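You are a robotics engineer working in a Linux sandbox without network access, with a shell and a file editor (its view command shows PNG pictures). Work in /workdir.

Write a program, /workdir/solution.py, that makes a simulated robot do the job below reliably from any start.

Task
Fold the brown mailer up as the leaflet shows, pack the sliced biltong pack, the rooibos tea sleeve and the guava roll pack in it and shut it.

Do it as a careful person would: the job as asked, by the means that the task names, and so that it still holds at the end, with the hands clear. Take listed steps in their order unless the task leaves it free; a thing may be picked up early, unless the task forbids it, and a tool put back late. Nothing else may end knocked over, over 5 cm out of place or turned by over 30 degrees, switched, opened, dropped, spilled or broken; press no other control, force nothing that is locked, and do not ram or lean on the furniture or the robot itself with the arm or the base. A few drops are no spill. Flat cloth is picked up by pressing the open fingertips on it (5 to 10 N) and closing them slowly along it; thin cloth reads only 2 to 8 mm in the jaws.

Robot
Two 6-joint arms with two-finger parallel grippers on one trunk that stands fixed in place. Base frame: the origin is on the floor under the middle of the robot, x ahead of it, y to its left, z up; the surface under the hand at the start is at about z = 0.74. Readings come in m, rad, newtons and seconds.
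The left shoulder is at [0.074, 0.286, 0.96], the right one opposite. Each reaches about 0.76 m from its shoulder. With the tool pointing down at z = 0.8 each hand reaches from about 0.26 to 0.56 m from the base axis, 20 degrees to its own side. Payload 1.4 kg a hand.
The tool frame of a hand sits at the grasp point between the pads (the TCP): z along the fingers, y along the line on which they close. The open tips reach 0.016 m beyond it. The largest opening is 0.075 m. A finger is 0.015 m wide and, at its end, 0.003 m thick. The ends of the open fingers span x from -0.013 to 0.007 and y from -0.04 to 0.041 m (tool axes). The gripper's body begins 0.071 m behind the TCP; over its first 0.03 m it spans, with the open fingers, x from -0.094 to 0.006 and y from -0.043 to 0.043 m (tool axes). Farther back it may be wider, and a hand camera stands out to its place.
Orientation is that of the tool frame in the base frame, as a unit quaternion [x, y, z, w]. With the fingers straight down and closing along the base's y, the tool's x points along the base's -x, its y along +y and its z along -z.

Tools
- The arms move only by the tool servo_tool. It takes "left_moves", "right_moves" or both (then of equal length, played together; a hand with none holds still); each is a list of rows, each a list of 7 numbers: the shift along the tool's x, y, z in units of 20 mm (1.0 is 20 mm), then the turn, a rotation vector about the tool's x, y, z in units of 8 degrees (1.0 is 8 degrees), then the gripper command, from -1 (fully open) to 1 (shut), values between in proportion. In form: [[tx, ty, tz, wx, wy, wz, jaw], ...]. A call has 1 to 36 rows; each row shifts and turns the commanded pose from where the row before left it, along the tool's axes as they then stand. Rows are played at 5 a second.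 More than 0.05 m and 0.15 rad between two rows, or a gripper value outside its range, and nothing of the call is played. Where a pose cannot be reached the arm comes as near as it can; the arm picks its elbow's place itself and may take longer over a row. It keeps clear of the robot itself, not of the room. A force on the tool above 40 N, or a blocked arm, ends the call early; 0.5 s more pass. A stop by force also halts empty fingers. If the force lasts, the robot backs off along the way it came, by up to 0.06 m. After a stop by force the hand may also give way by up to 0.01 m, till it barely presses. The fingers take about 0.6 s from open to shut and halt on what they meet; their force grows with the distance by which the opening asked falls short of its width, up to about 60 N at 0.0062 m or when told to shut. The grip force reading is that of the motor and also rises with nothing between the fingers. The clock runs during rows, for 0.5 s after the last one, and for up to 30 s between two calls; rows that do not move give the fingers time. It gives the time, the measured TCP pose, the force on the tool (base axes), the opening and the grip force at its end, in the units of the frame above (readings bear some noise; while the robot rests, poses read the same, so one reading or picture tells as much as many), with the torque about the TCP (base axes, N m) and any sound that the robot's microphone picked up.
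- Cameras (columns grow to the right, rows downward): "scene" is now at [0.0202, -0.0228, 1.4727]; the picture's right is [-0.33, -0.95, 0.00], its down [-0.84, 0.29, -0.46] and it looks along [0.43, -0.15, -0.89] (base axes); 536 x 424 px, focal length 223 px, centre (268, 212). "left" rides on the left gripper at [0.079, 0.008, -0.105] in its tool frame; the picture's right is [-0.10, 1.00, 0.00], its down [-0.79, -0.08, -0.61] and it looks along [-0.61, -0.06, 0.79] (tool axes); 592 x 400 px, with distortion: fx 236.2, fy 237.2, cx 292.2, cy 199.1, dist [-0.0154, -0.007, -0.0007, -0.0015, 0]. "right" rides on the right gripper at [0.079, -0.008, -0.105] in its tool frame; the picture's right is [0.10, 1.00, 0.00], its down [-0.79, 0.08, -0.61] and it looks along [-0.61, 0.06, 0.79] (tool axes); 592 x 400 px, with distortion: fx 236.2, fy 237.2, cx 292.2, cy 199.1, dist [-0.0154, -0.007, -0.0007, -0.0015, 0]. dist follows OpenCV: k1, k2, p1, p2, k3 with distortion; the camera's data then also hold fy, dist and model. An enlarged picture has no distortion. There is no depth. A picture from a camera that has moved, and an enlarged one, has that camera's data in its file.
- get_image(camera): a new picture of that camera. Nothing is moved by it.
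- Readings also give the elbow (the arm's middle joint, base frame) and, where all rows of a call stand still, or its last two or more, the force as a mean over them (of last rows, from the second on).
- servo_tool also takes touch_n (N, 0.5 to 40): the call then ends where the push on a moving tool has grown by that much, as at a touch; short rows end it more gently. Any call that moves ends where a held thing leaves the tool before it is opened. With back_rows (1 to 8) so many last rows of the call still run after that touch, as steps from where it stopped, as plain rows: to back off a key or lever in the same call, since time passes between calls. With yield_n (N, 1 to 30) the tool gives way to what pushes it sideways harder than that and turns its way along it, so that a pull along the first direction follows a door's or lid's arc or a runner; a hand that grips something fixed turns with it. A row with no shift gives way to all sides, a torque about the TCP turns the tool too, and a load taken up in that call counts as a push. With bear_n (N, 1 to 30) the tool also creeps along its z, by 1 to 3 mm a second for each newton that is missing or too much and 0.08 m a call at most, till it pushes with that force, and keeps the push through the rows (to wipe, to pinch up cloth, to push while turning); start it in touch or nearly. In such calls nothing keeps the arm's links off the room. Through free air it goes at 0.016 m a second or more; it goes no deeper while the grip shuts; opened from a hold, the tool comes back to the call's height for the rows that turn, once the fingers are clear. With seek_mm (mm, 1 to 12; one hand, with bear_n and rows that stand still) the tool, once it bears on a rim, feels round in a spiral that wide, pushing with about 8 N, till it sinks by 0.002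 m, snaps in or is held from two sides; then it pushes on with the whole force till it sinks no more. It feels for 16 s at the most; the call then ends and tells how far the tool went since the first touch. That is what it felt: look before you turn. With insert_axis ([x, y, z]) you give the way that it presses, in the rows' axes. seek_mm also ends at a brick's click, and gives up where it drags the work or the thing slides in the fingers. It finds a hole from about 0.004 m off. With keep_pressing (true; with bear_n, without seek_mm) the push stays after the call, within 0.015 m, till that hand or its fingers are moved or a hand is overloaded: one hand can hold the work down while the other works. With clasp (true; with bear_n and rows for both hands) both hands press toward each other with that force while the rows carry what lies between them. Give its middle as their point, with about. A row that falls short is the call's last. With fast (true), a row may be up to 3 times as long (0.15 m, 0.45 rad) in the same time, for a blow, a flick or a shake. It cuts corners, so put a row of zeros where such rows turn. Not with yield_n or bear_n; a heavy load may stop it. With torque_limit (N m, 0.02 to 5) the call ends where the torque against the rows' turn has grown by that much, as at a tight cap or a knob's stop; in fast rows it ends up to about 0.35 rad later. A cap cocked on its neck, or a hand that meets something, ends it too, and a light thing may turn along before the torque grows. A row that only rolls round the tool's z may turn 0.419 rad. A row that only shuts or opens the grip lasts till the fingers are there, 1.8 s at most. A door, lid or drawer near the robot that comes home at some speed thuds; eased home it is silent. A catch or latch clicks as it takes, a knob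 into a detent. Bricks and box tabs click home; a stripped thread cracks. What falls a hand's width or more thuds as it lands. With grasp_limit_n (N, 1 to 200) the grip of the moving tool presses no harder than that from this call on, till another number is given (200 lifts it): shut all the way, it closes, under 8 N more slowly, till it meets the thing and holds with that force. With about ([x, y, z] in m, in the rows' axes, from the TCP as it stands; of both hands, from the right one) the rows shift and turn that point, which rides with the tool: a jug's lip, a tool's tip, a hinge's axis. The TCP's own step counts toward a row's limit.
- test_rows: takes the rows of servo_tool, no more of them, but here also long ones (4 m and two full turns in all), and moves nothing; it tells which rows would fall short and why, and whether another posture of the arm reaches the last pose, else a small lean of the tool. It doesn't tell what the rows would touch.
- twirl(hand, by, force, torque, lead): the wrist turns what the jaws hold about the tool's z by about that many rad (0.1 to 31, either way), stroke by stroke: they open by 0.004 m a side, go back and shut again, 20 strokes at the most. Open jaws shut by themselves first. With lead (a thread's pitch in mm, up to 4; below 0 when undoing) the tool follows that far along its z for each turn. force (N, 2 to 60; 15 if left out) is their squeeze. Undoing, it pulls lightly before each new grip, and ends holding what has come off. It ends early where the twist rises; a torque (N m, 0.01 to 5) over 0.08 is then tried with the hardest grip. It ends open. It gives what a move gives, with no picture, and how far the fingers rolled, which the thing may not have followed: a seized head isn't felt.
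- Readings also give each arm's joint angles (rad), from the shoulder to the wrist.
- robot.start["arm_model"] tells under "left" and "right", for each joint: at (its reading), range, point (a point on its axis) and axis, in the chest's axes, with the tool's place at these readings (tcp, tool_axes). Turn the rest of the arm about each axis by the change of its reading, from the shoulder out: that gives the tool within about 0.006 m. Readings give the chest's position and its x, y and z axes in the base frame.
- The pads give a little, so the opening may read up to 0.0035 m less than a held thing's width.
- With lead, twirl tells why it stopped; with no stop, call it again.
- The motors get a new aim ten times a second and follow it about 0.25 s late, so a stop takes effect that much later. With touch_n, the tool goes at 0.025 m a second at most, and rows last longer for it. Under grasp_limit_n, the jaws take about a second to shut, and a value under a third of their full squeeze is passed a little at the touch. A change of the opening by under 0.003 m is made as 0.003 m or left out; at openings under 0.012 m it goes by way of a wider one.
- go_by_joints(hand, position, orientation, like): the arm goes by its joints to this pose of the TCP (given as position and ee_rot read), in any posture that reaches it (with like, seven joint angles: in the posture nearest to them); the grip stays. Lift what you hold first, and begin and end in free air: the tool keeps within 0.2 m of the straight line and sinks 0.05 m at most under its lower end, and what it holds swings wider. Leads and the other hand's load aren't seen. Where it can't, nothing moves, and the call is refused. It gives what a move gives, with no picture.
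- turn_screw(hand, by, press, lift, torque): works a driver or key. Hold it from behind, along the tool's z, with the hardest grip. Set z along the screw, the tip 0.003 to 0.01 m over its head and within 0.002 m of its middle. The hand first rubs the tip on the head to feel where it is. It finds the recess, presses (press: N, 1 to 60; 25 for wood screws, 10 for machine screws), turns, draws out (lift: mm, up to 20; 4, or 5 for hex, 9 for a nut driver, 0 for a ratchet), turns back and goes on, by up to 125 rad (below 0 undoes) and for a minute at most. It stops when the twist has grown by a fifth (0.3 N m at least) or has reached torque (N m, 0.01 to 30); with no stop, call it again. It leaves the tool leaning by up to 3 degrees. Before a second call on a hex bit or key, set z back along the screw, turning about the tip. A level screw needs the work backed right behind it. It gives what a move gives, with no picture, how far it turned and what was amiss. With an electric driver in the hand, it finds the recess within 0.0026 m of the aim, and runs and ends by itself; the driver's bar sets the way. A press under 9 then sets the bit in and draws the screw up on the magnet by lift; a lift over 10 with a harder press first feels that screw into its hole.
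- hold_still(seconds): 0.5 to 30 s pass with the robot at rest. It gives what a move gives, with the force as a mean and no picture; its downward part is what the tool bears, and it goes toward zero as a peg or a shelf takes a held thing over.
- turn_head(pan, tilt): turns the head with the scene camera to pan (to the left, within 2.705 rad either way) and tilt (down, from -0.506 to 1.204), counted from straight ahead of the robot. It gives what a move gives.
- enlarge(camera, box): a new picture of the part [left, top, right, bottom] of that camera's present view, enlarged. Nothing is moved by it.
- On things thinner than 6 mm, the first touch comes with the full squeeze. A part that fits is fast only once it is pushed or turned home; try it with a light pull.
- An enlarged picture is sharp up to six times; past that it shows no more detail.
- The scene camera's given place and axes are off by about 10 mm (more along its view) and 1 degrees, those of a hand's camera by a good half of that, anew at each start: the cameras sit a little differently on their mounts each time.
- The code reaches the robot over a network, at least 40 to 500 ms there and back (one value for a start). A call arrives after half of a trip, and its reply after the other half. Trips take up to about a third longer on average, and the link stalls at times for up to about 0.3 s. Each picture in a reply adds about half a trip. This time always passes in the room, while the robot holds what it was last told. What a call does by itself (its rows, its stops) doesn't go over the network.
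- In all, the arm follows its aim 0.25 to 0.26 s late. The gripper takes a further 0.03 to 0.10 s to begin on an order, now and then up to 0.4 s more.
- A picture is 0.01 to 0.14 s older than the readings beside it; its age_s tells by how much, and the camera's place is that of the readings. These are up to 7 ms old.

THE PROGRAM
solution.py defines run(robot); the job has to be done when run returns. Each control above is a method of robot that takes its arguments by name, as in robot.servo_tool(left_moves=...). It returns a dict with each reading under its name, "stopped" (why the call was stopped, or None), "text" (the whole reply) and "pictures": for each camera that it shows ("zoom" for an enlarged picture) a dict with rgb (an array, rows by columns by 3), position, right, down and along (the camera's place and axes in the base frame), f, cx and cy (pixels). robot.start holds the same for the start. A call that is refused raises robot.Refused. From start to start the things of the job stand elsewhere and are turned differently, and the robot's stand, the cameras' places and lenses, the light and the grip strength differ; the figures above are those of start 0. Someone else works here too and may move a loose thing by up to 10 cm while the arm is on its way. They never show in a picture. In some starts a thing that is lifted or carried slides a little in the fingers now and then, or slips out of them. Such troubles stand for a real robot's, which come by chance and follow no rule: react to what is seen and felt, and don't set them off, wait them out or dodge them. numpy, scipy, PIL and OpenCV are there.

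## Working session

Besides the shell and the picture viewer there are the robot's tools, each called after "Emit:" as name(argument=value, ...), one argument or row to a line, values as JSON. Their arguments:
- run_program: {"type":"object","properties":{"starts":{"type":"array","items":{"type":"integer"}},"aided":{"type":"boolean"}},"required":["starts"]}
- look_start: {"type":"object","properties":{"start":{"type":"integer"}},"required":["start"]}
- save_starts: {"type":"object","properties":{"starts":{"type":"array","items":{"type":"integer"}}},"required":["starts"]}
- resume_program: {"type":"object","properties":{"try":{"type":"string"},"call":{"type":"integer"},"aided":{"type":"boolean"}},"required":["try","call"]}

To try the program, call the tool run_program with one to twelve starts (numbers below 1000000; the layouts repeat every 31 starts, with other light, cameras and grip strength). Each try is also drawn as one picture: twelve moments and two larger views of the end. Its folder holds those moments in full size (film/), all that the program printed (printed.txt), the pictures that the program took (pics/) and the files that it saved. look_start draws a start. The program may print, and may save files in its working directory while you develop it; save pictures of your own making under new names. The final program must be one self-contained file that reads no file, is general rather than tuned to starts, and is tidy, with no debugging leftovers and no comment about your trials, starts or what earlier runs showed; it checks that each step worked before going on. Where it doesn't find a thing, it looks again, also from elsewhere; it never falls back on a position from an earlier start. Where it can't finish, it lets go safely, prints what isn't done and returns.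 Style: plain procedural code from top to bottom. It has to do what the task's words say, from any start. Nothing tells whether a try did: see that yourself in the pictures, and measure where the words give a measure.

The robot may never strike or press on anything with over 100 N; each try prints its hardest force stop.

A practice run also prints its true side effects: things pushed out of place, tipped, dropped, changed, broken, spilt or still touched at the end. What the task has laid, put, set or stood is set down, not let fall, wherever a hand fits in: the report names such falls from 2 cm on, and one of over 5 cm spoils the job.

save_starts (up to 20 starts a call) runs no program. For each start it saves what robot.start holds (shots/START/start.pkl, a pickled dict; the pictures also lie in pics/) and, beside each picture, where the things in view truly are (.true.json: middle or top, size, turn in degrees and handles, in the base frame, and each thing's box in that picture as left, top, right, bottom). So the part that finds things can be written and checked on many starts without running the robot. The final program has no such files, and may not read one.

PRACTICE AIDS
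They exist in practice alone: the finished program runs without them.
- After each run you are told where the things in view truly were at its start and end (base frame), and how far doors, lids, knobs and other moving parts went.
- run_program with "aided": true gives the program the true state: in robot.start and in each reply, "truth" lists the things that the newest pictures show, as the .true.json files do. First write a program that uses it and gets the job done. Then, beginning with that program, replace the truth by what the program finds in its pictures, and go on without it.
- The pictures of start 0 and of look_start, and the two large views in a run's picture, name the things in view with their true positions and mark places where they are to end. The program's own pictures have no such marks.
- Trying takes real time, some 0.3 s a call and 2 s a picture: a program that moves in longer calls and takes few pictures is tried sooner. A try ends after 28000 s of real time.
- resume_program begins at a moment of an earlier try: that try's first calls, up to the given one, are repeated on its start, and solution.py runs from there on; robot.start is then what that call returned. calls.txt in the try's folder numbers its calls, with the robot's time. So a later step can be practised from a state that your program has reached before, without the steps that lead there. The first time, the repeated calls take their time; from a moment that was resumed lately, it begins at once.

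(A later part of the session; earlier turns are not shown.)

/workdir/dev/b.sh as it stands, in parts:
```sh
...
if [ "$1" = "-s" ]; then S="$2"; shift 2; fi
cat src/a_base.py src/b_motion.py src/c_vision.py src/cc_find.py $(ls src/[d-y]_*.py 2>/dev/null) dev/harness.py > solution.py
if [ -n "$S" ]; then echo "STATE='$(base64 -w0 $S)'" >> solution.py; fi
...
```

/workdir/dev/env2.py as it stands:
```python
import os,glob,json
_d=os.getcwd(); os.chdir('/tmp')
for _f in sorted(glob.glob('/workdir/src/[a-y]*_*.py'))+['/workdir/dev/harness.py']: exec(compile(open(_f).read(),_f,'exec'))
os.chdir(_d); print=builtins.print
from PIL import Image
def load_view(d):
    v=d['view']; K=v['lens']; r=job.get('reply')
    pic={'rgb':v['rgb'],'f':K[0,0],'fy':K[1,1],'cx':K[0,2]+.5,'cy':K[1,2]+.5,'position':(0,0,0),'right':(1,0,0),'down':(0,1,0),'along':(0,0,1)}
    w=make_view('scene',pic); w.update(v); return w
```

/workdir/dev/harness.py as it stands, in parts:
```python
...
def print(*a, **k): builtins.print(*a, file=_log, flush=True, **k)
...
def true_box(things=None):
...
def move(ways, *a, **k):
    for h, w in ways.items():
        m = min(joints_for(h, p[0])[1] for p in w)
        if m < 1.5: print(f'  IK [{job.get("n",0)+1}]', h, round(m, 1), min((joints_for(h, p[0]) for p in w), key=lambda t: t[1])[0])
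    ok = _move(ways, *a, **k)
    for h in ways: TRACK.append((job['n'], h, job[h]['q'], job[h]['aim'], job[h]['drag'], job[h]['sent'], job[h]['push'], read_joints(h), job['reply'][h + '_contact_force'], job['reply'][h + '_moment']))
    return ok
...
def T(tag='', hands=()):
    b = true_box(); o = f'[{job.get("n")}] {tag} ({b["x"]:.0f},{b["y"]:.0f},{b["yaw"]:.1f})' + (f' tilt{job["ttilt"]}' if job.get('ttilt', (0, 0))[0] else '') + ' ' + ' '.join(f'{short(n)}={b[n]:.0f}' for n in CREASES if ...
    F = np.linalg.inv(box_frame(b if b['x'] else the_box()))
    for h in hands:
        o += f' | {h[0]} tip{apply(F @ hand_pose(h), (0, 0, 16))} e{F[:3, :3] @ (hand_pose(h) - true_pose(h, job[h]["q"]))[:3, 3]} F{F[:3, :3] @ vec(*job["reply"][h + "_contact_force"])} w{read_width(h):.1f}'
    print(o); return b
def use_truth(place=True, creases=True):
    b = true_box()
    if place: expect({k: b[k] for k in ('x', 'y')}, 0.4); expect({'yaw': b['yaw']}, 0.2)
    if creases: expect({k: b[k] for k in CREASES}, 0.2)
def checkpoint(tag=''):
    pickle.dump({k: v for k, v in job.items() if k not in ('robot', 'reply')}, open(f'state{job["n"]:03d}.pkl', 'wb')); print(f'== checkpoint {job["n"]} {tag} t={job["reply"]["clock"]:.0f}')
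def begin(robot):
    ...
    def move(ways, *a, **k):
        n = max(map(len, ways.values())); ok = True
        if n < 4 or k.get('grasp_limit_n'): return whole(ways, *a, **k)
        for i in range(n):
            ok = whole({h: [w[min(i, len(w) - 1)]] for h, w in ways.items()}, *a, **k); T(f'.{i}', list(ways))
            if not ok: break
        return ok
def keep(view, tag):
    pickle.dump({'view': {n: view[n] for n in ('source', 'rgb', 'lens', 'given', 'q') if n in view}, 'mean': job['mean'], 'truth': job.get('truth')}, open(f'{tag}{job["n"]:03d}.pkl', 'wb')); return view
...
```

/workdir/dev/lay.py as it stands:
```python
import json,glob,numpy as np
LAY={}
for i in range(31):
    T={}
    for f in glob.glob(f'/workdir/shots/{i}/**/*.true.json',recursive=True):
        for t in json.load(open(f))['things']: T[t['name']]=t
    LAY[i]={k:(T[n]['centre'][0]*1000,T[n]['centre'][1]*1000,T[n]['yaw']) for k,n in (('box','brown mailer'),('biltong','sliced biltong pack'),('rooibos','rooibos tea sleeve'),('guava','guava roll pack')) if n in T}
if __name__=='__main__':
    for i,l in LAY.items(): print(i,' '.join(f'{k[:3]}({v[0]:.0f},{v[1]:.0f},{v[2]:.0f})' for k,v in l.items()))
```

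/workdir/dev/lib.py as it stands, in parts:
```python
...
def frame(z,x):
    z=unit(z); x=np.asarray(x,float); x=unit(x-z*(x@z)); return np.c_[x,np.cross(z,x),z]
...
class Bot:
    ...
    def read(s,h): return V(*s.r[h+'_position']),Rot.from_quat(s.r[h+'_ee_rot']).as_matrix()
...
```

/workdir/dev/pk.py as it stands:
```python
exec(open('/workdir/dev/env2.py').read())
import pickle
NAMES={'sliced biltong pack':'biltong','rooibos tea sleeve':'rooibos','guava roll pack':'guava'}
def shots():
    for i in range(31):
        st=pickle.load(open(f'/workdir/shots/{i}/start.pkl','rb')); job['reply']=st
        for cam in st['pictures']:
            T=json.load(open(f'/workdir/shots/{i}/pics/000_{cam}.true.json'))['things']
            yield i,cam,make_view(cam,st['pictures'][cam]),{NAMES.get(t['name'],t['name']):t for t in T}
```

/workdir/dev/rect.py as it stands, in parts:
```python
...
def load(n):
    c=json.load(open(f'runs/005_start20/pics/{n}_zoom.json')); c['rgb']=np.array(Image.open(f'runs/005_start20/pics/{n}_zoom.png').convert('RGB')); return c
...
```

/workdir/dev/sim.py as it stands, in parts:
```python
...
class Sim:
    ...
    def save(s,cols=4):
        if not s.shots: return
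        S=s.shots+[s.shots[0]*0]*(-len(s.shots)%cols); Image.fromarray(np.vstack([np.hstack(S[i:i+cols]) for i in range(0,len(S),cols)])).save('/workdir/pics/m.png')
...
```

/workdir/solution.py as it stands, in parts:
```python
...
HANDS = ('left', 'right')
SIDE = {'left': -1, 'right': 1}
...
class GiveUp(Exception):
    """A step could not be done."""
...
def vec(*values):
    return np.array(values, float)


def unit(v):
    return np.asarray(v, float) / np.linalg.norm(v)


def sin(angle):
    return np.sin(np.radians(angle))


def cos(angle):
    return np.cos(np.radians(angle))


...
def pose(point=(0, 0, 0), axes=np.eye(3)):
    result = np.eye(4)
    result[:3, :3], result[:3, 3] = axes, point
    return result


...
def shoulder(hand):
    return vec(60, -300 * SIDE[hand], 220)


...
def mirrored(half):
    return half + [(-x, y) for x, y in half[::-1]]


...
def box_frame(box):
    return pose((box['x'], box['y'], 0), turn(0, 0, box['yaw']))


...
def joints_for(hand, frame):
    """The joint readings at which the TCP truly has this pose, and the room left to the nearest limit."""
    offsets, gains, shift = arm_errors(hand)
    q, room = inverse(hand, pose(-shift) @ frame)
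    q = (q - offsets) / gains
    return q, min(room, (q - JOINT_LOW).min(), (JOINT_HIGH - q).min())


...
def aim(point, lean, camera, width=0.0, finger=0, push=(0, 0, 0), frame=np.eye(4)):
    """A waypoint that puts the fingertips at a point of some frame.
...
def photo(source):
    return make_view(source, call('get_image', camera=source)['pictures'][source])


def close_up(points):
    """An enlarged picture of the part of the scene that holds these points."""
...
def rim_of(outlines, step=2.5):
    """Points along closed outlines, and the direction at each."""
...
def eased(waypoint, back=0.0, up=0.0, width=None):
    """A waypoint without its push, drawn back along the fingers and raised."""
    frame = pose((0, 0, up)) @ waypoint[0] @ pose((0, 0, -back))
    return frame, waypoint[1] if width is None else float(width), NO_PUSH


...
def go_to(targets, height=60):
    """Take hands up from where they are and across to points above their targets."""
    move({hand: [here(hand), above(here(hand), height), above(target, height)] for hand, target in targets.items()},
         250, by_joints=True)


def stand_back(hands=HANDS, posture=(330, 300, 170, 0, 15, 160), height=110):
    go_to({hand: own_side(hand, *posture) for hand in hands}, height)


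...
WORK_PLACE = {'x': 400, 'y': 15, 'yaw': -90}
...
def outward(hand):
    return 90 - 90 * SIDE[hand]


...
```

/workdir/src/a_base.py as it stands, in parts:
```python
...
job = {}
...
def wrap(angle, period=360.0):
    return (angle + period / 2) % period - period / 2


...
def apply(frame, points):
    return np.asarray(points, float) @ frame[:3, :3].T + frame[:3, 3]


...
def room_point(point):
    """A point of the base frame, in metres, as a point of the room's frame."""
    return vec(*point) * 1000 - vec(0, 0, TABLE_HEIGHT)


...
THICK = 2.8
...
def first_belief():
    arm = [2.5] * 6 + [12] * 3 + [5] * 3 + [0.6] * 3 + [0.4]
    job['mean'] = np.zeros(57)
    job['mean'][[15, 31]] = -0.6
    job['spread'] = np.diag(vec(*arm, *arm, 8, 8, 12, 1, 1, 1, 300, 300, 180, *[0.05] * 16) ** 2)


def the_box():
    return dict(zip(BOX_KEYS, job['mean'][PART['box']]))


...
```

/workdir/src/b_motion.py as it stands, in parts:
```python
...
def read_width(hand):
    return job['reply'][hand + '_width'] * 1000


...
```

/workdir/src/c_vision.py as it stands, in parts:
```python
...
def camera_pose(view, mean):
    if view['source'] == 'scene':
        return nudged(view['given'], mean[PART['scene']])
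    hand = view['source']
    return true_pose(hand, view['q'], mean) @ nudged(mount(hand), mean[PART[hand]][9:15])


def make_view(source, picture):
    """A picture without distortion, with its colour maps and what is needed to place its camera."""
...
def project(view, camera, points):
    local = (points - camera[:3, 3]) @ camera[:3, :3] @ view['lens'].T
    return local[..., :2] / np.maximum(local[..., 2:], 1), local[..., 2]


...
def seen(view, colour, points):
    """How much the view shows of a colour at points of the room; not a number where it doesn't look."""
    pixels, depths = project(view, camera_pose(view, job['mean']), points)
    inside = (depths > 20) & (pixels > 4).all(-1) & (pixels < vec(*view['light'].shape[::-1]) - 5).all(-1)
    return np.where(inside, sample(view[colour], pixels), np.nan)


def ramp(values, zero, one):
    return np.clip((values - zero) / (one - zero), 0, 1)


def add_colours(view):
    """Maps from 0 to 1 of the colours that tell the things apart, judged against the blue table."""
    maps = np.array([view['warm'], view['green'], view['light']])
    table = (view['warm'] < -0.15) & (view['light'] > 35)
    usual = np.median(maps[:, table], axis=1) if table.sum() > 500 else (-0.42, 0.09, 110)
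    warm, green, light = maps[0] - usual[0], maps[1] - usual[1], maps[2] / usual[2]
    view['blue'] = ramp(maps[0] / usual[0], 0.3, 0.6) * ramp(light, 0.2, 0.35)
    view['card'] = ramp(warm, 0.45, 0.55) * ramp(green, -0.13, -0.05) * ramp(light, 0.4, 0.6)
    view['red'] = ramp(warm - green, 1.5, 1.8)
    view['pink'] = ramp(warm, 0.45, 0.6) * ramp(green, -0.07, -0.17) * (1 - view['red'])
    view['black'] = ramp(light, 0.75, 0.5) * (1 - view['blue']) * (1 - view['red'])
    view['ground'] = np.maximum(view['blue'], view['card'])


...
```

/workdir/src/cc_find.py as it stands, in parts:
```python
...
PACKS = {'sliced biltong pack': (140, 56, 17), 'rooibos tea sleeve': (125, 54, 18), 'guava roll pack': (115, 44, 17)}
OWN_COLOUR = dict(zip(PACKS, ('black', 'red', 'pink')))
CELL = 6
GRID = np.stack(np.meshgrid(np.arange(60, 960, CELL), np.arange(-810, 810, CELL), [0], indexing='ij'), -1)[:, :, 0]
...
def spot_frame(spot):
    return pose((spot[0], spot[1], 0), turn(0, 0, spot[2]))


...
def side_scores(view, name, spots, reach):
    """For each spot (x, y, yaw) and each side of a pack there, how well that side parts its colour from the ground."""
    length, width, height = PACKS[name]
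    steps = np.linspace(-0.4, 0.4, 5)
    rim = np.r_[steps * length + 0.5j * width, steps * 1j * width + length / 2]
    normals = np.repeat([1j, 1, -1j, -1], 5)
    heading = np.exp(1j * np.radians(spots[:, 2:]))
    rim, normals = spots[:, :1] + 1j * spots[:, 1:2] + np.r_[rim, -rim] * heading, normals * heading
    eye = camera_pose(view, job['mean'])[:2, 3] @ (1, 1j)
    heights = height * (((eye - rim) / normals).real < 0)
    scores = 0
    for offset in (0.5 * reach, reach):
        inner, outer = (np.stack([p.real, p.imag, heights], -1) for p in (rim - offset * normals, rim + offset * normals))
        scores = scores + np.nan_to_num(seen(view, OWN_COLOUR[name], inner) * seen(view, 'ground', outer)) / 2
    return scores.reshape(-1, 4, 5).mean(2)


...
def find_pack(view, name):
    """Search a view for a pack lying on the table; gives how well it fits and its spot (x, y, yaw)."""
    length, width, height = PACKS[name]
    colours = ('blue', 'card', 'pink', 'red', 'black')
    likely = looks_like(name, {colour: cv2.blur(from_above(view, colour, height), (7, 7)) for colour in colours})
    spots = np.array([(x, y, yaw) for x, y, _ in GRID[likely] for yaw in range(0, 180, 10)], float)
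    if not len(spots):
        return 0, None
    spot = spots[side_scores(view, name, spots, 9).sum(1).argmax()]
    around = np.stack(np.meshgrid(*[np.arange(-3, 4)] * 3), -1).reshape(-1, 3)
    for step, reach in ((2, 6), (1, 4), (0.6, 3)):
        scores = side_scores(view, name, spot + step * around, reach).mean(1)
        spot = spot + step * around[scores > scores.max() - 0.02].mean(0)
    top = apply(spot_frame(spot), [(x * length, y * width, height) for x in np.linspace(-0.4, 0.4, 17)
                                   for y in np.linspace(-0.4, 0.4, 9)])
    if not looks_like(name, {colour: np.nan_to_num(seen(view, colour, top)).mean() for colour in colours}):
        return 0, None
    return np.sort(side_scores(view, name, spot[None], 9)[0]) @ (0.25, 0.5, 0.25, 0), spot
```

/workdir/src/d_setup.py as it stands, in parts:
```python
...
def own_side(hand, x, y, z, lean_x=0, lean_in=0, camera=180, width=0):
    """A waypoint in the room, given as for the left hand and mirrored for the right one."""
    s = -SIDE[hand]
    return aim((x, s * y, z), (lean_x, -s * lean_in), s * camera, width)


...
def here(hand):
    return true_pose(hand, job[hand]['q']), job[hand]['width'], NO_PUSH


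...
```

View /workdir/pics/m.png

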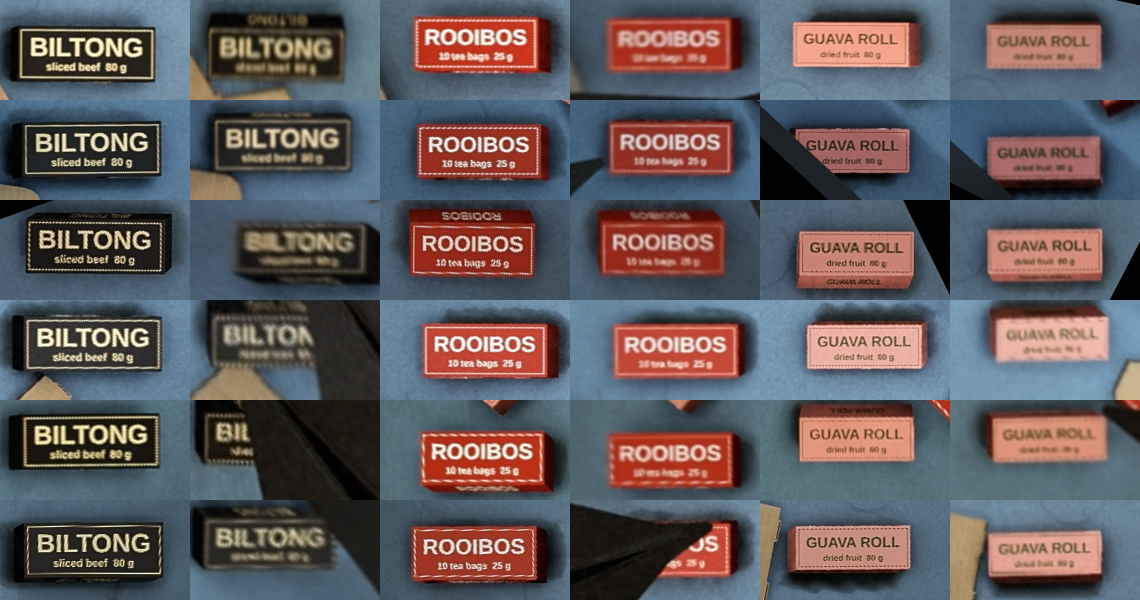

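```bash
cd /workdir; python - <<'EOF'
import re
p='src/c_vision.py'; s=open(p).read()
s=s.replace("""    maps = np.array([view['warm'], view['green'], view['light']])
""","""    maps = np.array([view['warm'], view['green'], view['light'], view['red over blue']])
""").replace("else (-0.42, 0.09, 110)","else (-0.42, 0.09, 110, -45)")
s=s.replace("""    view['blue'] = ramp(maps[0] / usual[0], 0.3, 0.6) * ramp(light, 0.2, 0.35)
""","""    view['blue'] = ramp(maps[0] / usual[0], 0.3, 0.6) * ramp(maps[3] / usual[3], 0.22, 0.42)
""").replace("""    view['ground'] = np.maximum(view['blue'], view['card'])
""","""    view['reddish'] = np.maximum(view['red'], view['pink'])
""")
open(p,'w').write(s)
p='src/cc_find.py'; s=open(p).read()
s=s.replace("('black', 'red', 'pink')))","('black', 'reddish', 'reddish')))")
s=s.replace("""        scores = scores + np.nan_to_num(seen(view, OWN_COLOUR[name], inner) * seen(view, 'ground', outer)) / 2
""","""        on_table = (1 - seen(view, 'blue', inner)) * seen(view, 'blue', outer)
        on_card = seen(view, OWN_COLOUR[name], inner) * seen(view, 'card', outer)
        scores = scores + np.nan_to_num(on_table + 0.4 * on_card) / 2
""")
s=s.replace("""    spots = np.array([(x, y, yaw) for x, y, _ in GRID[likely] for""","""    likely &= (GRID[..., 0] < 730) & (abs(GRID[..., 1]) < 700)
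    spots = np.array([(x, y, yaw) for x, y, _ in GRID[likely] for""")
open(p,'w').write(s)
EOF
cat > dev/pk4.py <<'EOF'
exec(open('/workdir/dev/pk.py').read())
exec(open('/workdir/dev/lay.py').read().split("if __name__")[0])
import sys,collections
R=collections.defaultdict(list)
def test(i,v,tag):
    for n,k in NAMES.items():
        sc,sp=find_pack(v,n); t=LAY[i][k]
        P=apply(spot_frame(t),[(a*PACKS[n][0]/2,b*PACKS[n][1]/2,17) for a in (-1,1) for b in (-1,1)]); vis=not np.isnan(seen(v,'blue',P)).any()
        good=sp is not None and np.hypot(sp[0]-t[0],sp[1]-t[1])<35 and abs(wrap(sp[2]-t[2],180))<12
        if good: R[k,v['source']=='scene','good'].append(round(sc,2))
        else:
            if sc>0.15: R[k,v['source']=='scene','false'].append((round(sc,2),tag))
            if vis: R[k,v['source']=='scene','missed'].append(tag)
first_belief()
if sys.argv[1]=='shots':
    for i,cam,v,T_ in shots():
        if cam=='scene': test(i,v,f'{i}{cam[0]}')
else:
  for d in sorted(glob.glob(f'/workdir/runs/{sys.argv[1]}_*')):
    i=int(d.split('start')[1])%31
    for j,f in enumerate(sorted(glob.glob(d+'/pk*.pkl'))):
        D=pickle.load(open(f,'rb')); job['mean']=D['mean']; test(i,load_view(D),f'{i}.{j}')
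for k in sorted(R): print(k,[float(x) if not isinstance(x,(str,tuple)) else (x if isinstance(x,str) else f'{x[0]}@{x[1]}') for x in sorted(R[k])])
EOF
(python dev/pk4.py 065 > /tmp/a.txt &  python dev/pk4.py shots > /tmp/b.txt; wait); cat /tmp/a.txt; echo; cat /tmp/b.txt
```

```text
('biltong', False, 'false') ['0.17@12.7', '0.17@4.7', '0.19@12.3', '0.2@7.7', '0.22@16.3', '0.22@7.3', '0.25@16.7', '0.25@27.3', '0.32@7.5']
('biltong', False, 'good') [0.38, 0.45, 0.54, 0.58, 0.61, 0.7, 0.76, 0.77, 0.77, 0.81, 0.93, 0.96, 0.99]
('biltong', False, 'missed') ['4.1', '7.5']
('biltong', True, 'false') ['0.16@12.6', '0.17@16.2', '0.28@4.2', '0.28@4.6', '0.3@27.2', '0.31@12.2', '0.31@27.6']
('biltong', True, 'good') [0.92, 0.92, 0.92, 0.93, 0.93, 0.94, 0.95, 0.95, 0.97, 0.97, 0.97, 1.0]
('guava', False, 'good') [0.47, 0.55, 0.63, 0.7, 0.74, 0.82, 0.83, 0.87, 0.88, 0.96]
('guava', True, 'good') [0.44, 0.46, 0.54, 0.6, 0.65, 0.7, 0.8, 0.81, 0.81, 0.81, 0.92, 0.92]
('rooibos', False, 'good') [0.43, 0.45, 0.72, 0.81, 0.85, 0.86, 0.88, 0.94, 0.98, 1.0]
('rooibos', False, 'missed') ['25.3', '7.7']
('rooibos', True, 'good') [0.32, 0.52, 0.53, 0.87, 0.87, 0.87, 0.87, 0.95, 0.98, 1.0, 1.0]
('rooibos', True, 'missed') ['25.6']

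('biltong', True, 'false') ['0.24@2s', '0.25@1s', '0.31@15s', '0.33@13s', '0.45@20s', '0.95@4s']
('biltong', True, 'good') [0.36, 0.42, 0.43, 0.58, 0.58, 0.63, 0.65, 0.68, 0.71, 0.74, 0.81, 0.85, 0.92, 0.92, 0.95, 0.97, 0.97, 0.98, 0.98, 0.99, 0.99, 1.0]
('biltong', True, 'missed') ['13s', '15s', '16s', '1s', '20s', '2s', '4s', '8s', '9s']
('guava', True, 'false') ['0.26@9s']
('guava', True, 'good') [0.25, 0.25, 0.26, 0.26, 0.26, 0.26, 0.29, 0.29, 0.3, 0.3, 0.3, 0.32, 0.33, 0.36, 0.37, 0.41, 0.42, 0.54, 0.6, 0.61, 0.65, 0.66, 0.69, 0.73, 0.75, 0.76, 0.85]
('guava', True, 'missed') ['18s', '21s', '22s', '9s']
('rooibos', True, 'false') ['0.16@1s', '0.2@8s']
('rooibos', True, 'good') [0.19, 0.24, 0.25, 0.27, 0.28, 0.28, 0.29, 0.3, 0.33, 0.4, 0.48, 0.51, 0.56, 0.56, 0.76, 0.8, 0.88]
('rooibos', True, 'missed') ['10s', '11s', '12s', '13s', '1s', '22s', '23s', '26s', '27s', '28s', '29s', '2s', '8s', '9s']
```

```bash
cd /workdir; cat > dev/pk5.py <<'EOF'
exec(open('/workdir/dev/pk.py').read())
exec(open('/workdir/dev/lay.py').read().split("if __name__")[0])
first_belief(); ims=[]
def draw(v,names):
    im=v['rgb'].copy(); bl=np.dstack([v['blue']*255]*3).astype(np.uint8)
    for n in names:
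        sc,sp=find_pack(v,n)
        if sp is not None:
            print(n,round(sc,2),sp,side_scores(v,n,sp[None],9)[0]*10)
            L,W,H=PACKS[n]; px=project(v,camera_pose(v,job['mean']),apply(spot_frame(sp),[(a*L/2,b*W/2,H) for a,b in ((1,1),(1,-1),(-1,-1),(-1,1))]))[0]
            for i_ in (im,bl): cv2.polylines(i_,[px.round().astype(np.int32)],True,(0,255,0),1)
    ims.append(np.vstack([cv2.resize(x,(400,316),interpolation=cv2.INTER_AREA) for x in (im,bl)]))
st=pickle.load(open('/workdir/shots/4/start.pkl','rb')); job['reply']=st; draw(make_view('scene',st['pictures']['scene']),list(PACKS)[:1])
for s,j in ((12,6),(16,6)):
    f=sorted(glob.glob(f'/workdir/runs/065_start{s}/pk*.pkl'))[j]; D=pickle.load(open(f,'rb')); job['mean']=D['mean']; draw(load_view(D),list(PACKS)[1:])
Image.fromarray(np.hstack(ims)).save('pics/m.png')
EOF
python dev/pk5.py
```

```text
sliced biltong pack 0.95 [556.  377.6  31.4] [9.5 9.4 9.9 9.7]
rooibos tea sleeve 0.32 [ 489.4 -390.8  151.8] [ 0.  10.  10.   1.4]
guava roll pack 0.81 [ 284.5 -493.4  117. ] [ 2.3 10.  10.  10. ]
rooibos tea sleeve 1.0 [ 361.8 -277.5  157.8] [10. 10. 10. 10.]
guava roll pack 0.44 [ 214.3 -267.9  131.7] [ 3.4  0.7 10.  10. ]
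```

View /workdir/pics/m.png

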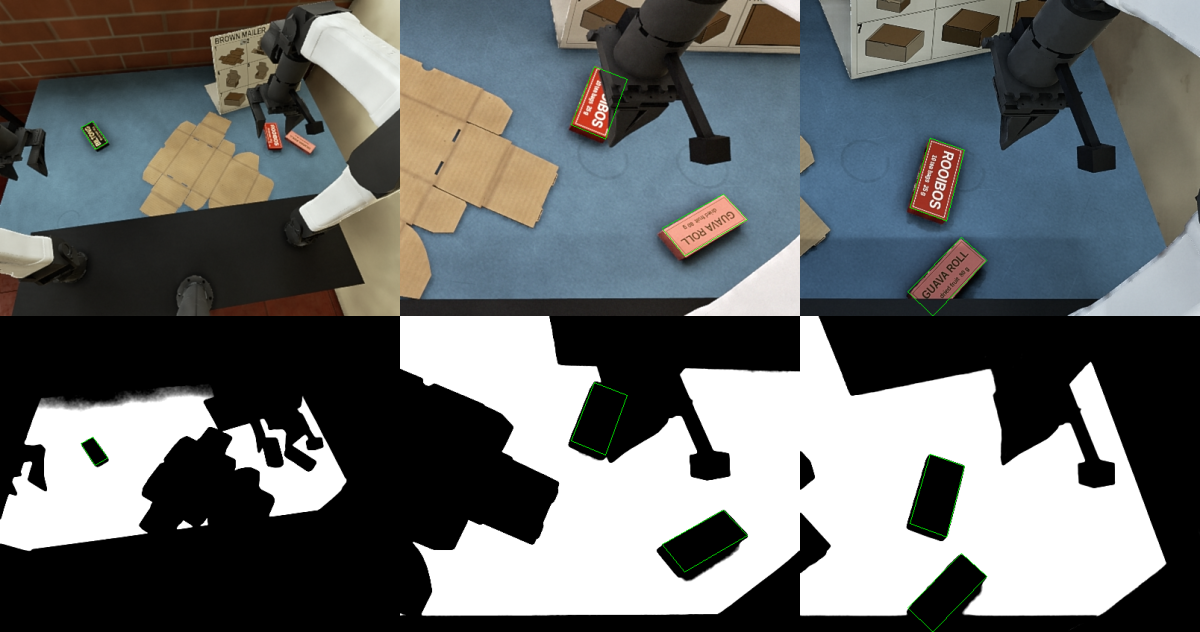

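```bash
cd /workdir; cat > src/dd_aside.py <<'EOF'


# ---------------------------------------------------------------- clearing the work place

PITCH = 10
LOOKOUTS = ((260, 460, 210, 10, 0, 170), (330, 300, 170, 0, 0, 180), (380, 200, 200, 20, 0, 130), (330, 450, 150, 0, -15, 200))


def survey(names):
    """Look over the table, with the arms in one place after another, till these packs are seen well."""
    best = {name: (0.35, None) for name in names}
    for posture in LOOKOUTS:
        stand_back(posture=posture, height=130)
        for hand in HANDS:
            side = [(x, -SIDE[hand] * y, 0) for x in (170, 730) for y in (40, 680)]
            for view in (close_up(side), photo(hand)):
                for name in names:
                    best[name] = max(best[name], find_pack(view, name), key=lambda found: found[0])
        if all(score > 0.7 for score, _ in best.values()):
            break
    for name, (_, spot) in best.items():
        if spot is None:
            raise GiveUp(f'the {name} was not found')
        job['spots'][name] = spot
    print('survey', {n[:7]: (round(s, 2), p) for n, (s, p) in best.items()})


def nearer_hand(spot):
    return 'left' if spot[1] > 0 else 'right'


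def look_down(name, pose_for):
    """Hover over a pack till the hand's camera sees it where it was thought to lie; gives the hand."""
    for _ in range(4):
        spot = job['spots'][name]
        hand = nearer_hand(spot)
        go_to({hand: eased(pose_for(hand, spot), 55, width=75)}, 60)
        score, found = find_pack(keep(photo(hand), 'pk'), name)
        print('  look_down', name[:7], round(score, 2), found, None if found is None else found - spot)
        if score < 0.35:
            survey([name])
            continue
        job['spots'][name] = found
        if np.linalg.norm((found - spot)[:2]) < 20 and abs(wrap((found - spot)[2], 180)) < 15:
            return hand
    raise GiveUp(f'the {name} could not be seen from above')


def on_pack(frame, camera, height, width=0.0, down=0.0):
    """Fingers on either long side of a pack that lies along the camera's bearing, at the origin of a frame."""
    toward = vec(cos(camera), sin(camera), 0)
    return aim(10 * toward + vec(0, 0, height), -PITCH * toward, camera, width, push=(0, 0, -down), frame=frame)


def ease_of(hand, waypoint):
    """How far a pose is from the joints' limits and from the robot's body."""
    rooms = [joints_for(hand, eased(waypoint, back)[0])[1] for back in (0, 55)]
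    return min(*rooms, (apply(waypoint[0], (100, 0, -130))[0] - 170) / 3, (waypoint[0][0, 3] - 200) / 3)


def grasp_at(hand, spot, width=75, down=0.0):
    """The easier of the two ways to take a pack at a spot."""
    return max((on_pack(pose((*spot[:2], 0)), camera, 2, width, down) for camera in (spot[2], spot[2] + 180)),
               key=lambda waypoint: ease_of(hand, waypoint))


def pack_rim(name, spot):
    length, width, _ = PACKS[name]
    return apply(spot_frame(spot), rim_of([mirrored([(length / 2, -width / 2), (length / 2, width / 2)])], 12)[0])


def gap_to_others(name, points):
    """How near points come to the other packs on the table."""
    gaps = [np.linalg.norm(np.maximum(abs(apply(np.linalg.inv(spot_frame(spot)), points)[..., :2])
                                      - vec(*PACKS[other][:2]) / 2, 0), axis=-1).min()
            for other, spot in job['spots'].items() if other != name]
    return min(gaps, default=1000)


def lies_well(name, spot, clear, margin=0):
    """Whether a pack at this spot is that far to the side of the work place, and easy to take."""
    rim, hand = pack_rim(name, spot), nearer_hand(spot)
    return (abs(rim[:, 1] - WORK_PLACE['y']).min() > clear + margin and abs(spot[1]) < 540 - margin
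            and gap_to_others(name, rim) > 22 + margin and ease_of(hand, grasp_at(hand, spot)) > 9 + margin / 4)


def better_spot(name, clear):
    """The nearest spot at which a pack would lie well, if possible with a free way to it."""
    spot = job['spots'][name]
    rim = pack_rim(name, spot)

    def cost(shift):
        way = rim + np.linspace(0.2, 1, 9)[:, None, None] * shift
        return np.linalg.norm(shift) + 300 * (gap_to_others(name, way) < 6)
    shifts = [vec(x, np.sign(spot[1]) * y, spot[2]) - spot for x in range(260, 540, 15) for y in range(200, 530, 15)]
    for shift in sorted(shifts, key=cost):
        if lies_well(name, spot + shift, clear, 18):
            return spot + shift
    raise GiveUp(f'there is no room for the {name}')


def on_top_of(hand, name, spot, camera=None, push=(0, 0, 0)):
    """Shut fingertips on the middle of a pack."""
    point = vec(*spot[:2], PACKS[name][2])
    out = (point - shoulder(hand))[:2]
    lean = np.interp(np.linalg.norm(out), (250, 360, 440, 520, 600), (0, 10, 18, 30, 42))
    return aim(point, lean * unit(out), camera_away(hand, spot) if camera is None else camera, push=push)


def camera_away(hand, spot):
    """A bearing for the camera that keeps it off the robot's body."""
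    return 180 + np.copysign(np.interp(spot[0], (250, 350), (95, 10)), spot[1] - shoulder(hand)[1])


def slide_pack(name, clear):
    """Press on a pack and slide it to a better spot."""
    hand = look_down(name, lambda hand, spot: on_top_of(hand, name, spot))
    start, end = job['spots'][name], better_spot(name, clear)
    camera, way = camera_away(hand, min(start, end, key=lambda spot: spot[0])), unit(end - start)
    spots = np.linspace(start, end + 6 * way, 5)
    first, last = (on_top_of(hand, name, spot, camera) for spot in spots[[0, -1]])
    print('  slide', name[:7], start, end)
    move({hand: [eased(first, up=25), eased(first, up=6), on_top_of(hand, name, start, camera, (0, 0, -6))]
          + [on_top_of(hand, name, spot, camera, 3 * way - (0, 0, 6)) for spot in spots]
          + [on_top_of(hand, name, spots[-1], camera, (0, 0, -5)), last, eased(last, up=25)]}, 70)
    job['spots'][name] = end
    look_down(name, lambda hand, spot: on_top_of(hand, name, spot))


def put_aside(names, clear):
    """Slide packs till each lies that far to the side of the work place, and is easy to take."""
    for _ in range(4 * len(names)):
        amiss = [name for name in names if not lies_well(name, job['spots'][name], clear)]
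        if not amiss:
            return
        slide_pack(max(amiss, key=lambda name: abs(job['spots'][name][1])), clear)
    raise GiveUp('the packs could not be moved out of the way')
EOF
cat > dev/b.sh <<'EOF'
#!/bin/bash
# b.sh [-s STATEFILE] files... : build solution.py from src + harness + files
cd /workdir; S=""
if [ "$1" = "-s" ]; then S="$2"; shift 2; fi
cat $(LC_ALL=C ls src/[a-y]*_*.py) dev/harness.py > solution.py
if [ -n "$S" ]; then echo "STATE='$(base64 -w0 $S)'" >> solution.py; fi
cat "$@" >> solution.py
python -m py_compile solution.py
EOF
LC_ALL=C ls src; cat > /tmp/t.py <<'EOF'
exec(open('/workdir/dev/env2.py').read()); exec(open('/workdir/dev/lay.py').read().split("if __name__")[0])
import time
first_belief(); job['mean'][[15,31]]=0
for i,l in LAY.items():
    job['spots']={n:vec(*l[k]) for n,k in zip(PACKS,('biltong','rooibos','guava'))}; o=f'{i}'; t=time.time()
    for _ in range(8):
        am=[n for n in PACKS if not lies_well(n,job['spots'][n],325)]
        if not am: break
        n=max(am,key=lambda n:abs(job['spots'][n][1])); s=job['spots'][n]; h=nearer_hand(s)
        try: e=better_spot(n,325)
        except GiveUp as x: o+=' FAIL '+n; break
        cam=camera_away(h,min(s,e,key=lambda p:p[0]))
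        o+=f' | {n[:3]} {s[:2].astype(int)}>{e[:2].astype(int)} e{ease_of(h,on_top_of(h,n,s,cam)):.0f},{ease_of(h,on_top_of(h,n,e,cam)):.0f}'+(' BLOCK' if gap_to_others(n,pack_rim(n,s)+np.linspace(0.2,1,9)[:,None,None]*(e-s))<6 else ''); job['spots'][n]=e
    print(o,f'{time.time()-t:.1f}s')
for h in HANDS:
  for x in (370,395): print(h,x,[joints_for(h,on_pack(box_frame(dict(x=x,y=0,yaw=-90)),outward(h),z)[0])[1].round() for z in (5,40,80,110)])
EOF
python /tmp/t.py
```

```text
a_base.py
b_motion.py
c_vision.py
cc_find.py
d_setup.py
dd_aside.py
e_fold.py
g_lid.py
0 | gua [ 523 -303]>[ 530 -395] e60,57 | sli [455 271]>[455 440] e52,51 0.3s
1 | gua [ 344 -294]>[ 350 -380] e23,24 | roo [ 583 -203]>[ 530 -395] e49,57 0.2s
2 | sli [558 387]>[530 440] e53,55 | gua [ 405 -294]>[ 410 -380] e39,39 | roo [ 556 -289]>[ 530 -440] e54,55 0.3s
3 | gua [ 266 -334]>[ 320 -380] e22,40 | sli [289 293]>[335 425] e24,36 0.3s
4 | sli [544 344]>[530 425] e56,56 0.1s
5 | gua [ 251 -397]>[ 305 -395] e17,35 | sli [420 362]>[425 425] e42,43 | roo [ 412 -312]>[ 470 -395] e40,55 0.3s
6 | sli [399 354]>[395 440] e37,35 | gua [ 453 -332]>[ 455 -395] e51,51 | roo [ 636 -269]>[ 515 -500] e40,54 0.3s
7 | sli [499 287]>[500 395] e57,59 | roo [ 469 -277]>[ 470 -380] e55,55 0.2s
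8 | gua [ 523 -275]>[ 365 -365] e60,28 BLOCK | sli [660 237]>[530 440] e34,55 0.3s
9 | sli [356 348]>[350 425] e25,23 0.1s
10 | roo [ 545 -336]>[ 530 -410] e56,56 | sli [479 329]>[485 410] e56,57 0.2s
11 | gua [ 243 -427]>[ 290 -425] e14,30 | sli [461 260]>[455 410] e53,51 0.3s
12 | sli [308 228]>[335 425] e22,28 0.2s
13 | gua [ 229 -426]>[ 275 -425] e10,25 0.1s
14 | roo [ 301 -386]>[ 350 -380] e23,36 | gua [ 317 -187]>[ 500 -395] e21,61 BLOCK 0.2s
15 | gua [ 575 -371]>[ 530 -395] e50,57 | sli [619 269]>[530 440] e44,55 0.1s
16 | roo [ 365 -279]>[ 365 -380] e28,27 | gua [ 215 -270]>[ 305 -485] e5,-7 BLOCK 0.3s
17 | sli [400 258]>[395 440] e37,35 0.2s
18 | sli [460 325]>[455 425] e53,51 | roo [ 602 -276]>[ 530 -380] e47,57 0.3s
19 | sli [411 283]>[410 425] e40,39 0.2s
20 | gua [ 264 -362]>[ 350 -365] e21,47 | sli [489 254]>[485 440] e57,58 | roo [ 555 -252]>[ 530 -395] e54,57 0.5s
21 | gua [ 477 -331]>[ 470 -395] e56,55 | roo [ 243 -285]>[ 350 -515] e14,-7 0.4s
22 | gua [ 253 -362]>[ 350 -365] e18,45 | sli [252 271]>[335 425] e17,8 0.4s
23 | roo [ 356 -645]>[ 350 -515] e19,21 | gua [ 221 -440]>[ 260 -425] e7,20 | sli [539 203]>[530 440] e57,55 0.4s
24 | gua [ 281 -569]>[ 275 -515] e23,23 | sli [221 192]>[260 440] e7,-3 0.3s
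25 | gua [ 306 -581]>[ 305 -515] e17,19 | sli [485 152]>[485 410] e59,58 0.3s
26 | gua [ 232 -412]>[ 350 -410] e11,48 | sli [476 338]>[470 395] e56,55 | roo [ 521 -291]>[ 530 -395] e60,58 0.3s
27 | sli [523 322]>[530 425] e59,56 | gua [ 322 -225]>[ 275 -395] e38,25 0.2s
28 | sli [547 372]>[530 395] e55,57 | gua [ 405 -347]>[ 410 -395] e38,39 0.1s
29 | sli [619 365]>[530 440] e43,55 | roo [ 627 -298]>[ 530 -380] e42,57 0.1s
30 | gua [ 223 -427]>[ 335 -485] e8,44 | sli [425 257]>[425 440] e44,43 0.2s
left 370 [np.float64(51.0), np.float64(46.0), np.float64(38.0), np.float64(33.0)]
left 395 [np.float64(44.0), np.float64(41.0), np.float64(35.0), np.float64(29.0)]
right 370 [np.float64(51.0), np.float64(46.0), np.float64(38.0), np.float64(33.0)]
right 395 [np.float64(44.0), np.float64(41.0), np.float64(35.0), np.float64(29.0)]
```

```bash
cd /workdir; python - <<'EOF'
p='src/dd_aside.py'; s=open(p).read()
a=s.index('def ease_of'); b=s.index('def grasp_at')
s=s[:a]+'''def ease_of(hand, waypoint):
    """How far a pose, and the way down to it, keep from the joints' limits and from the robot's body."""
    rooms = [min(room, q[2] - 45) for q, room in (joints_for(hand, eased(waypoint, back)[0]) for back in (0, 55))]
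    return min(*rooms, (apply(waypoint[0], (100, 0, -130))[0] - 170) / 3, (waypoint[0][0, 3] - 200) / 3)


'''+s[b:]
a=s.index('def gap_to_others')
s=s[:a]+'''def gap_to_others(name, points):
    """How near points come to the other packs on the table."""
    gaps = [np.linalg.norm(np.maximum(abs(apply(np.linalg.inv(spot_frame(spot)), points)[..., :2])
                                      - vec(*PACKS[other][:2]) / 2, 0), axis=-1).min(-1)
            for other, spot in job['spots'].items() if other != name]
    return np.min(gaps + [np.full(points.shape[:-2], 1000)], axis=0)


def lies_well(name, spot, clear, margin=0):
    """Whether a pack at this spot is that far to the side of the work place, and easy to take."""
    rim, hand = pack_rim(name, spot), nearer_hand(spot)
    return (abs(rim[:, 1] - WORK_PLACE['y']).min() > clear + margin and abs(spot[1]) < 540 - margin
            and gap_to_others(name, rim) > 22 + margin and ease_of(hand, grasp_at(hand, spot)) > 10 + margin / 3)


def better_spot(name, clear):
    """The nearest spot at which a pack would lie well, if possible with a free way to it."""
    spot = job['spots'][name]
    rim = pack_rim(name, spot)

    def cost(shift):
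        gaps = gap_to_others(name, rim + np.linspace(0.1, 1, 10)[:, None, None] * shift)
        return np.linalg.norm(shift) * (1 + 4 * np.mean(gaps < 6))
    shifts = [vec(x, np.sign(spot[1]) * y, spot[2]) - spot for x in range(260, 540, 15) for y in range(200, 530, 15)]
    for shift in sorted(shifts, key=cost):
        if lies_well(name, spot + shift, clear, 18):
            return spot + shift
    raise GiveUp(f'there is no room for the {name}')


def on_top_of(hand, spot, camera, push=(0, 0, 0)):
    """Shut fingertips on the middle of a pack."""
    out = spot[:2] - shoulder(hand)[:2]
    lean = np.interp(np.linalg.norm(out), (250, 360, 440, 520, 600), (0, 10, 18, 30, 42))
    return aim((*spot[:2], 17), lean * unit(out), camera, push=push)


def easy_bearing(hand, spots):
    """A bearing of the camera with which a hand can press on all these spots."""
    return max(range(60, 301, 15), key=lambda camera: np.mean(
        [min(ease_of(hand, on_top_of(hand, spot, camera)), 25) for spot in spots]) - abs(camera - 180) / 100)


def about_to_press(hand, spot):
    return on_top_of(hand, spot, easy_bearing(hand, [spot]))


def slide_pack(name, clear):
    """Press on a pack and slide it to a better spot."""
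    hand = look_down(name, about_to_press)
    start, end = job['spots'][name], better_spot(name, clear)
    way = unit(end - start)
    spots = np.linspace(start, end + 6 * way, 5)
    camera = easy_bearing(hand, spots)
    first, last = (on_top_of(hand, spot, camera) for spot in spots[[0, -1]])
    print('  slide', name[:7], start, end, camera)
    move({hand: [eased(first, up=25), eased(first, up=6), on_top_of(hand, start, camera, (0, 0, -6))]
          + [on_top_of(hand, spot, camera, 3 * way - (0, 0, 6)) for spot in spots]
          + [on_top_of(hand, spots[-1], camera, (0, 0, -5)), last, eased(last, up=25)]}, 70)
    job['spots'][name] = end
    look_down(name, about_to_press)


def put_aside(names, clear):
    """Slide packs till each lies that far to the side of the work place, and is easy to take."""
    for _ in range(4 * len(names)):
        amiss = [name for name in names if not lies_well(name, job['spots'][name], clear)]
        if not amiss:
            return
        slide_pack(max(amiss, key=lambda name: abs(job['spots'][name][1])), clear)
    raise GiveUp('the packs could not be moved out of the way')
'''
open(p,'w').write(s)
EOF
cat > src/f_pack.py <<'EOF'


# ---------------------------------------------------------------- packing

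def holds(hand, name):
    return abs(read_width(hand) - PACKS[name][1] + 1) < 5


def take_pack(name):
    """Grip a pack by its long sides and lift it; gives the hand, or None if it has not got it."""
    put_aside([name], 170)
    hand = look_down(name, grasp_at)
    ready = grasp_at(hand, job['spots'][name])
    move({hand: [eased(ready, up=30), ready]}, 60)
    move({hand: [eased(ready, width=0)] * 8}, 60, grasp_limit_n=15); T('gripped', [hand]); PK()
    if holds(hand, name) and move({hand: [eased(ready, up=30, width=0)]}, 60, again=False) and holds(hand, name):
        return hand
    move({hand: [eased(here(hand), width=75)] * 2 + [eased(ready, 55)]}, 60)
    return None


def lay_in(hand, name, height):
    """Carry the held pack over the side of the box and set it down at that height; tells whether it got there."""
    def at(x, z, width=0.0, down=0.0):
        return on_pack(box_frame(the_box()) @ pose((SIDE[hand] * x, -4, 0)), outward(hand), z, width, down)
    loose = PACKS[name][1] + 9
    if not (move({hand: [at(300, 60), at(230, 98)]}, 150, by_joints=True, again=False)
            and move({hand: [at(0, 98), at(0, height + 14)]}, 80, again=False) and holds(hand, name)):
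        return False
    T('over', [hand]); PK()
    move({hand: [at(0, height + 2, down=4), at(0, height + 2, down=4), at(0, height + 2)]}, 40, again=False); T('down', [hand]); PK()
    move({hand: [at(0, height + 2, loose)] * 4 + [at(0, 110, loose)]}, 80); T('out', [hand]); PK()
    return True


def pack():
    height = THICK
    for name in PACKS:
        for _ in range(4):
            hand = take_pack(name)
            if hand and lay_in(hand, name, height):
                break
        else:
            raise GiveUp(f'the {name} could not be packed')
        keep(photo(hand), 'in')
        del job['spots'][name]
        height += PACKS[name][2]
        move({hand: [eased(own_side(hand, 370, 280, 130), width=75)]}, 250, by_joints=True)
EOF
cat >> dev/harness.py <<'EOF'
def PK():
    F = np.linalg.inv(box_frame(true_box()))
    print('     ', ' '.join(f"{t['name'][:3]}{apply(F, room_point(t['centre']))} {wrap(t['yaw'] - true_box()['yaw'], 180):.0f}/{t.get('tilt', 0):.0f}" for t in job.get('truth', []) if t['name'] in PACKS))
EOF
cat > dev/h8.py <<'EOF'
def run(robot):
    begin(robot); T('start'); job['spots']={}
    job['scene']=photo('scene')
    survey(list(PACKS)); use_truth()
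    pack(); checkpoint()
EOF
sed -i 's/cam=camera_away(h,min(s,e,key=lambda p:p\[0\]))/cam=easy_bearing(h,[s,e])/; s/on_top_of(h,n,/on_top_of(h,/g; s/(e-s))<6 else/(e-s)).min()<6 else/' /tmp/t.py; python /tmp/t.py | cut -c1-170; dev/b.sh -s runs/056_start29/state120.pkl dev/h8.py
```

```text
0 | gua [ 523 -303]>[ 530 -395] e49,48 | sli [455 271]>[455 440] e51,50 0.4s
1 | gua [ 344 -294]>[ 350 -380] e27,27 | roo [ 583 -203]>[ 530 -395] e42,48 0.3s
2 | sli [558 387]>[515 440] e45,49 | gua [ 405 -294]>[ 410 -380] e38,39 | roo [ 556 -289]>[ 395 -515] e46,33 BLOCK 0.5s
3 | gua [ 266 -334]>[ 335 -380] e22,44 | sli [289 293]>[335 425] e30,27 0.3s
4 | sli [544 344]>[530 425] e47,47 0.1s
5 | gua [ 251 -397]>[ 305 -395] e17,35 | sli [420 362]>[425 425] e42,42 | roo [ 412 -312]>[ 470 -395] e40,55 0.4s
6 | sli [399 354]>[395 440] e36,34 | gua [ 453 -332]>[ 455 -395] e51,51 | roo [ 636 -269]>[ 500 -515] e35,48 0.4s
7 | sli [499 287]>[500 395] e52,51 | roo [ 469 -277]>[ 470 -380] e55,55 0.3s
8 | gua [ 523 -275]>[ 350 -365] e51,28 BLOCK | sli [660 237]>[515 440] e30,49 0.4s
9 | sli [356 348]>[350 425] e29,27 0.2s
10 | roo [ 545 -336]>[ 530 -410] e47,48 | sli [479 329]>[485 410] e55,52 0.3s
11 | gua [ 243 -427]>[ 305 -425] e14,35 | sli [461 260]>[455 410] e53,51 0.3s
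12 | sli [308 228]>[335 425] e29,35 0.2s
13 | gua [ 229 -426]>[ 290 -425] e10,30 0.2s
14 | roo [ 301 -386]>[ 350 -380] e27,40 | gua [ 317 -187]>[ 530 -395] e30,52 BLOCK 0.4s
15 | gua [ 575 -371]>[ 530 -395] e43,48 | sli [619 269]>[530 440] e38,47 0.3s
16 | roo [ 365 -279]>[ 365 -380] e28,27 | gua [ 215 -270]>[ 320 -515] e5,36 BLOCK 0.4s
17 | sli [400 258]>[395 440] e37,34 0.2s
18 | sli [460 325]>[455 425] e53,50 | roo [ 602 -276]>[ 530 -380] e40,48 0.3s
19 | sli [411 283]>[410 425] e40,38 0.2s
20 | gua [ 264 -362]>[ 350 -365] e21,48 | sli [489 254]>[485 440] e53,52 | roo [ 555 -252]>[ 530 -395] e46,48 0.4s
21 | gua [ 477 -331]>[ 470 -395] e56,55 | roo [ 243 -285]>[ 365 -515] e14,49 0.3s
22 FAIL guava roll pack 0.3s
23 | roo [ 356 -645]>[ 350 -515] e29,30 | gua [ 221 -440]>[ 260 -425] e7,20 | sli [539 203]>[515 440] e47,49 0.3s
24 | gua [ 281 -569]>[ 275 -515] e26,25 | sli [221 192]>[260 440] e7,20 0.2s
25 | gua [ 306 -581]>[ 305 -515] e31,32 | sli [485 152]>[485 410] e52,52 0.2s
26 | gua [ 232 -412]>[ 350 -410] e11,47 | sli [476 338]>[470 395] e56,55 | roo [ 521 -291]>[ 530 -395] e50,48 0.4s
27 | sli [523 322]>[530 425] e49,47 | gua [ 322 -225]>[ 275 -395] e36,25 0.3s
28 | sli [547 372]>[530 395] e46,48 | gua [ 405 -347]>[ 410 -395] e38,39 0.2s
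29 | sli [619 365]>[515 440] e37,49 | roo [ 627 -298]>[ 530 -380] e37,48 0.3s
30 | gua [ 223 -427]>[ 335 -485] e8,41 | sli [425 257]>[425 440] e43,42 0.5s
left 370 [np.float64(51.0), np.float64(46.0), np.float64(38.0), np.float64(33.0)]
left 395 [np.float64(44.0), np.float64(41.0), np.float64(35.0), np.float64(29.0)]
right 370 [np.float64(51.0), np.float64(46.0), np.float64(38.0), np.float64(33.0)]
right 395 [np.float64(44.0), np.float64(41.0), np.float64(35.0), np.float64(29.0)]
```

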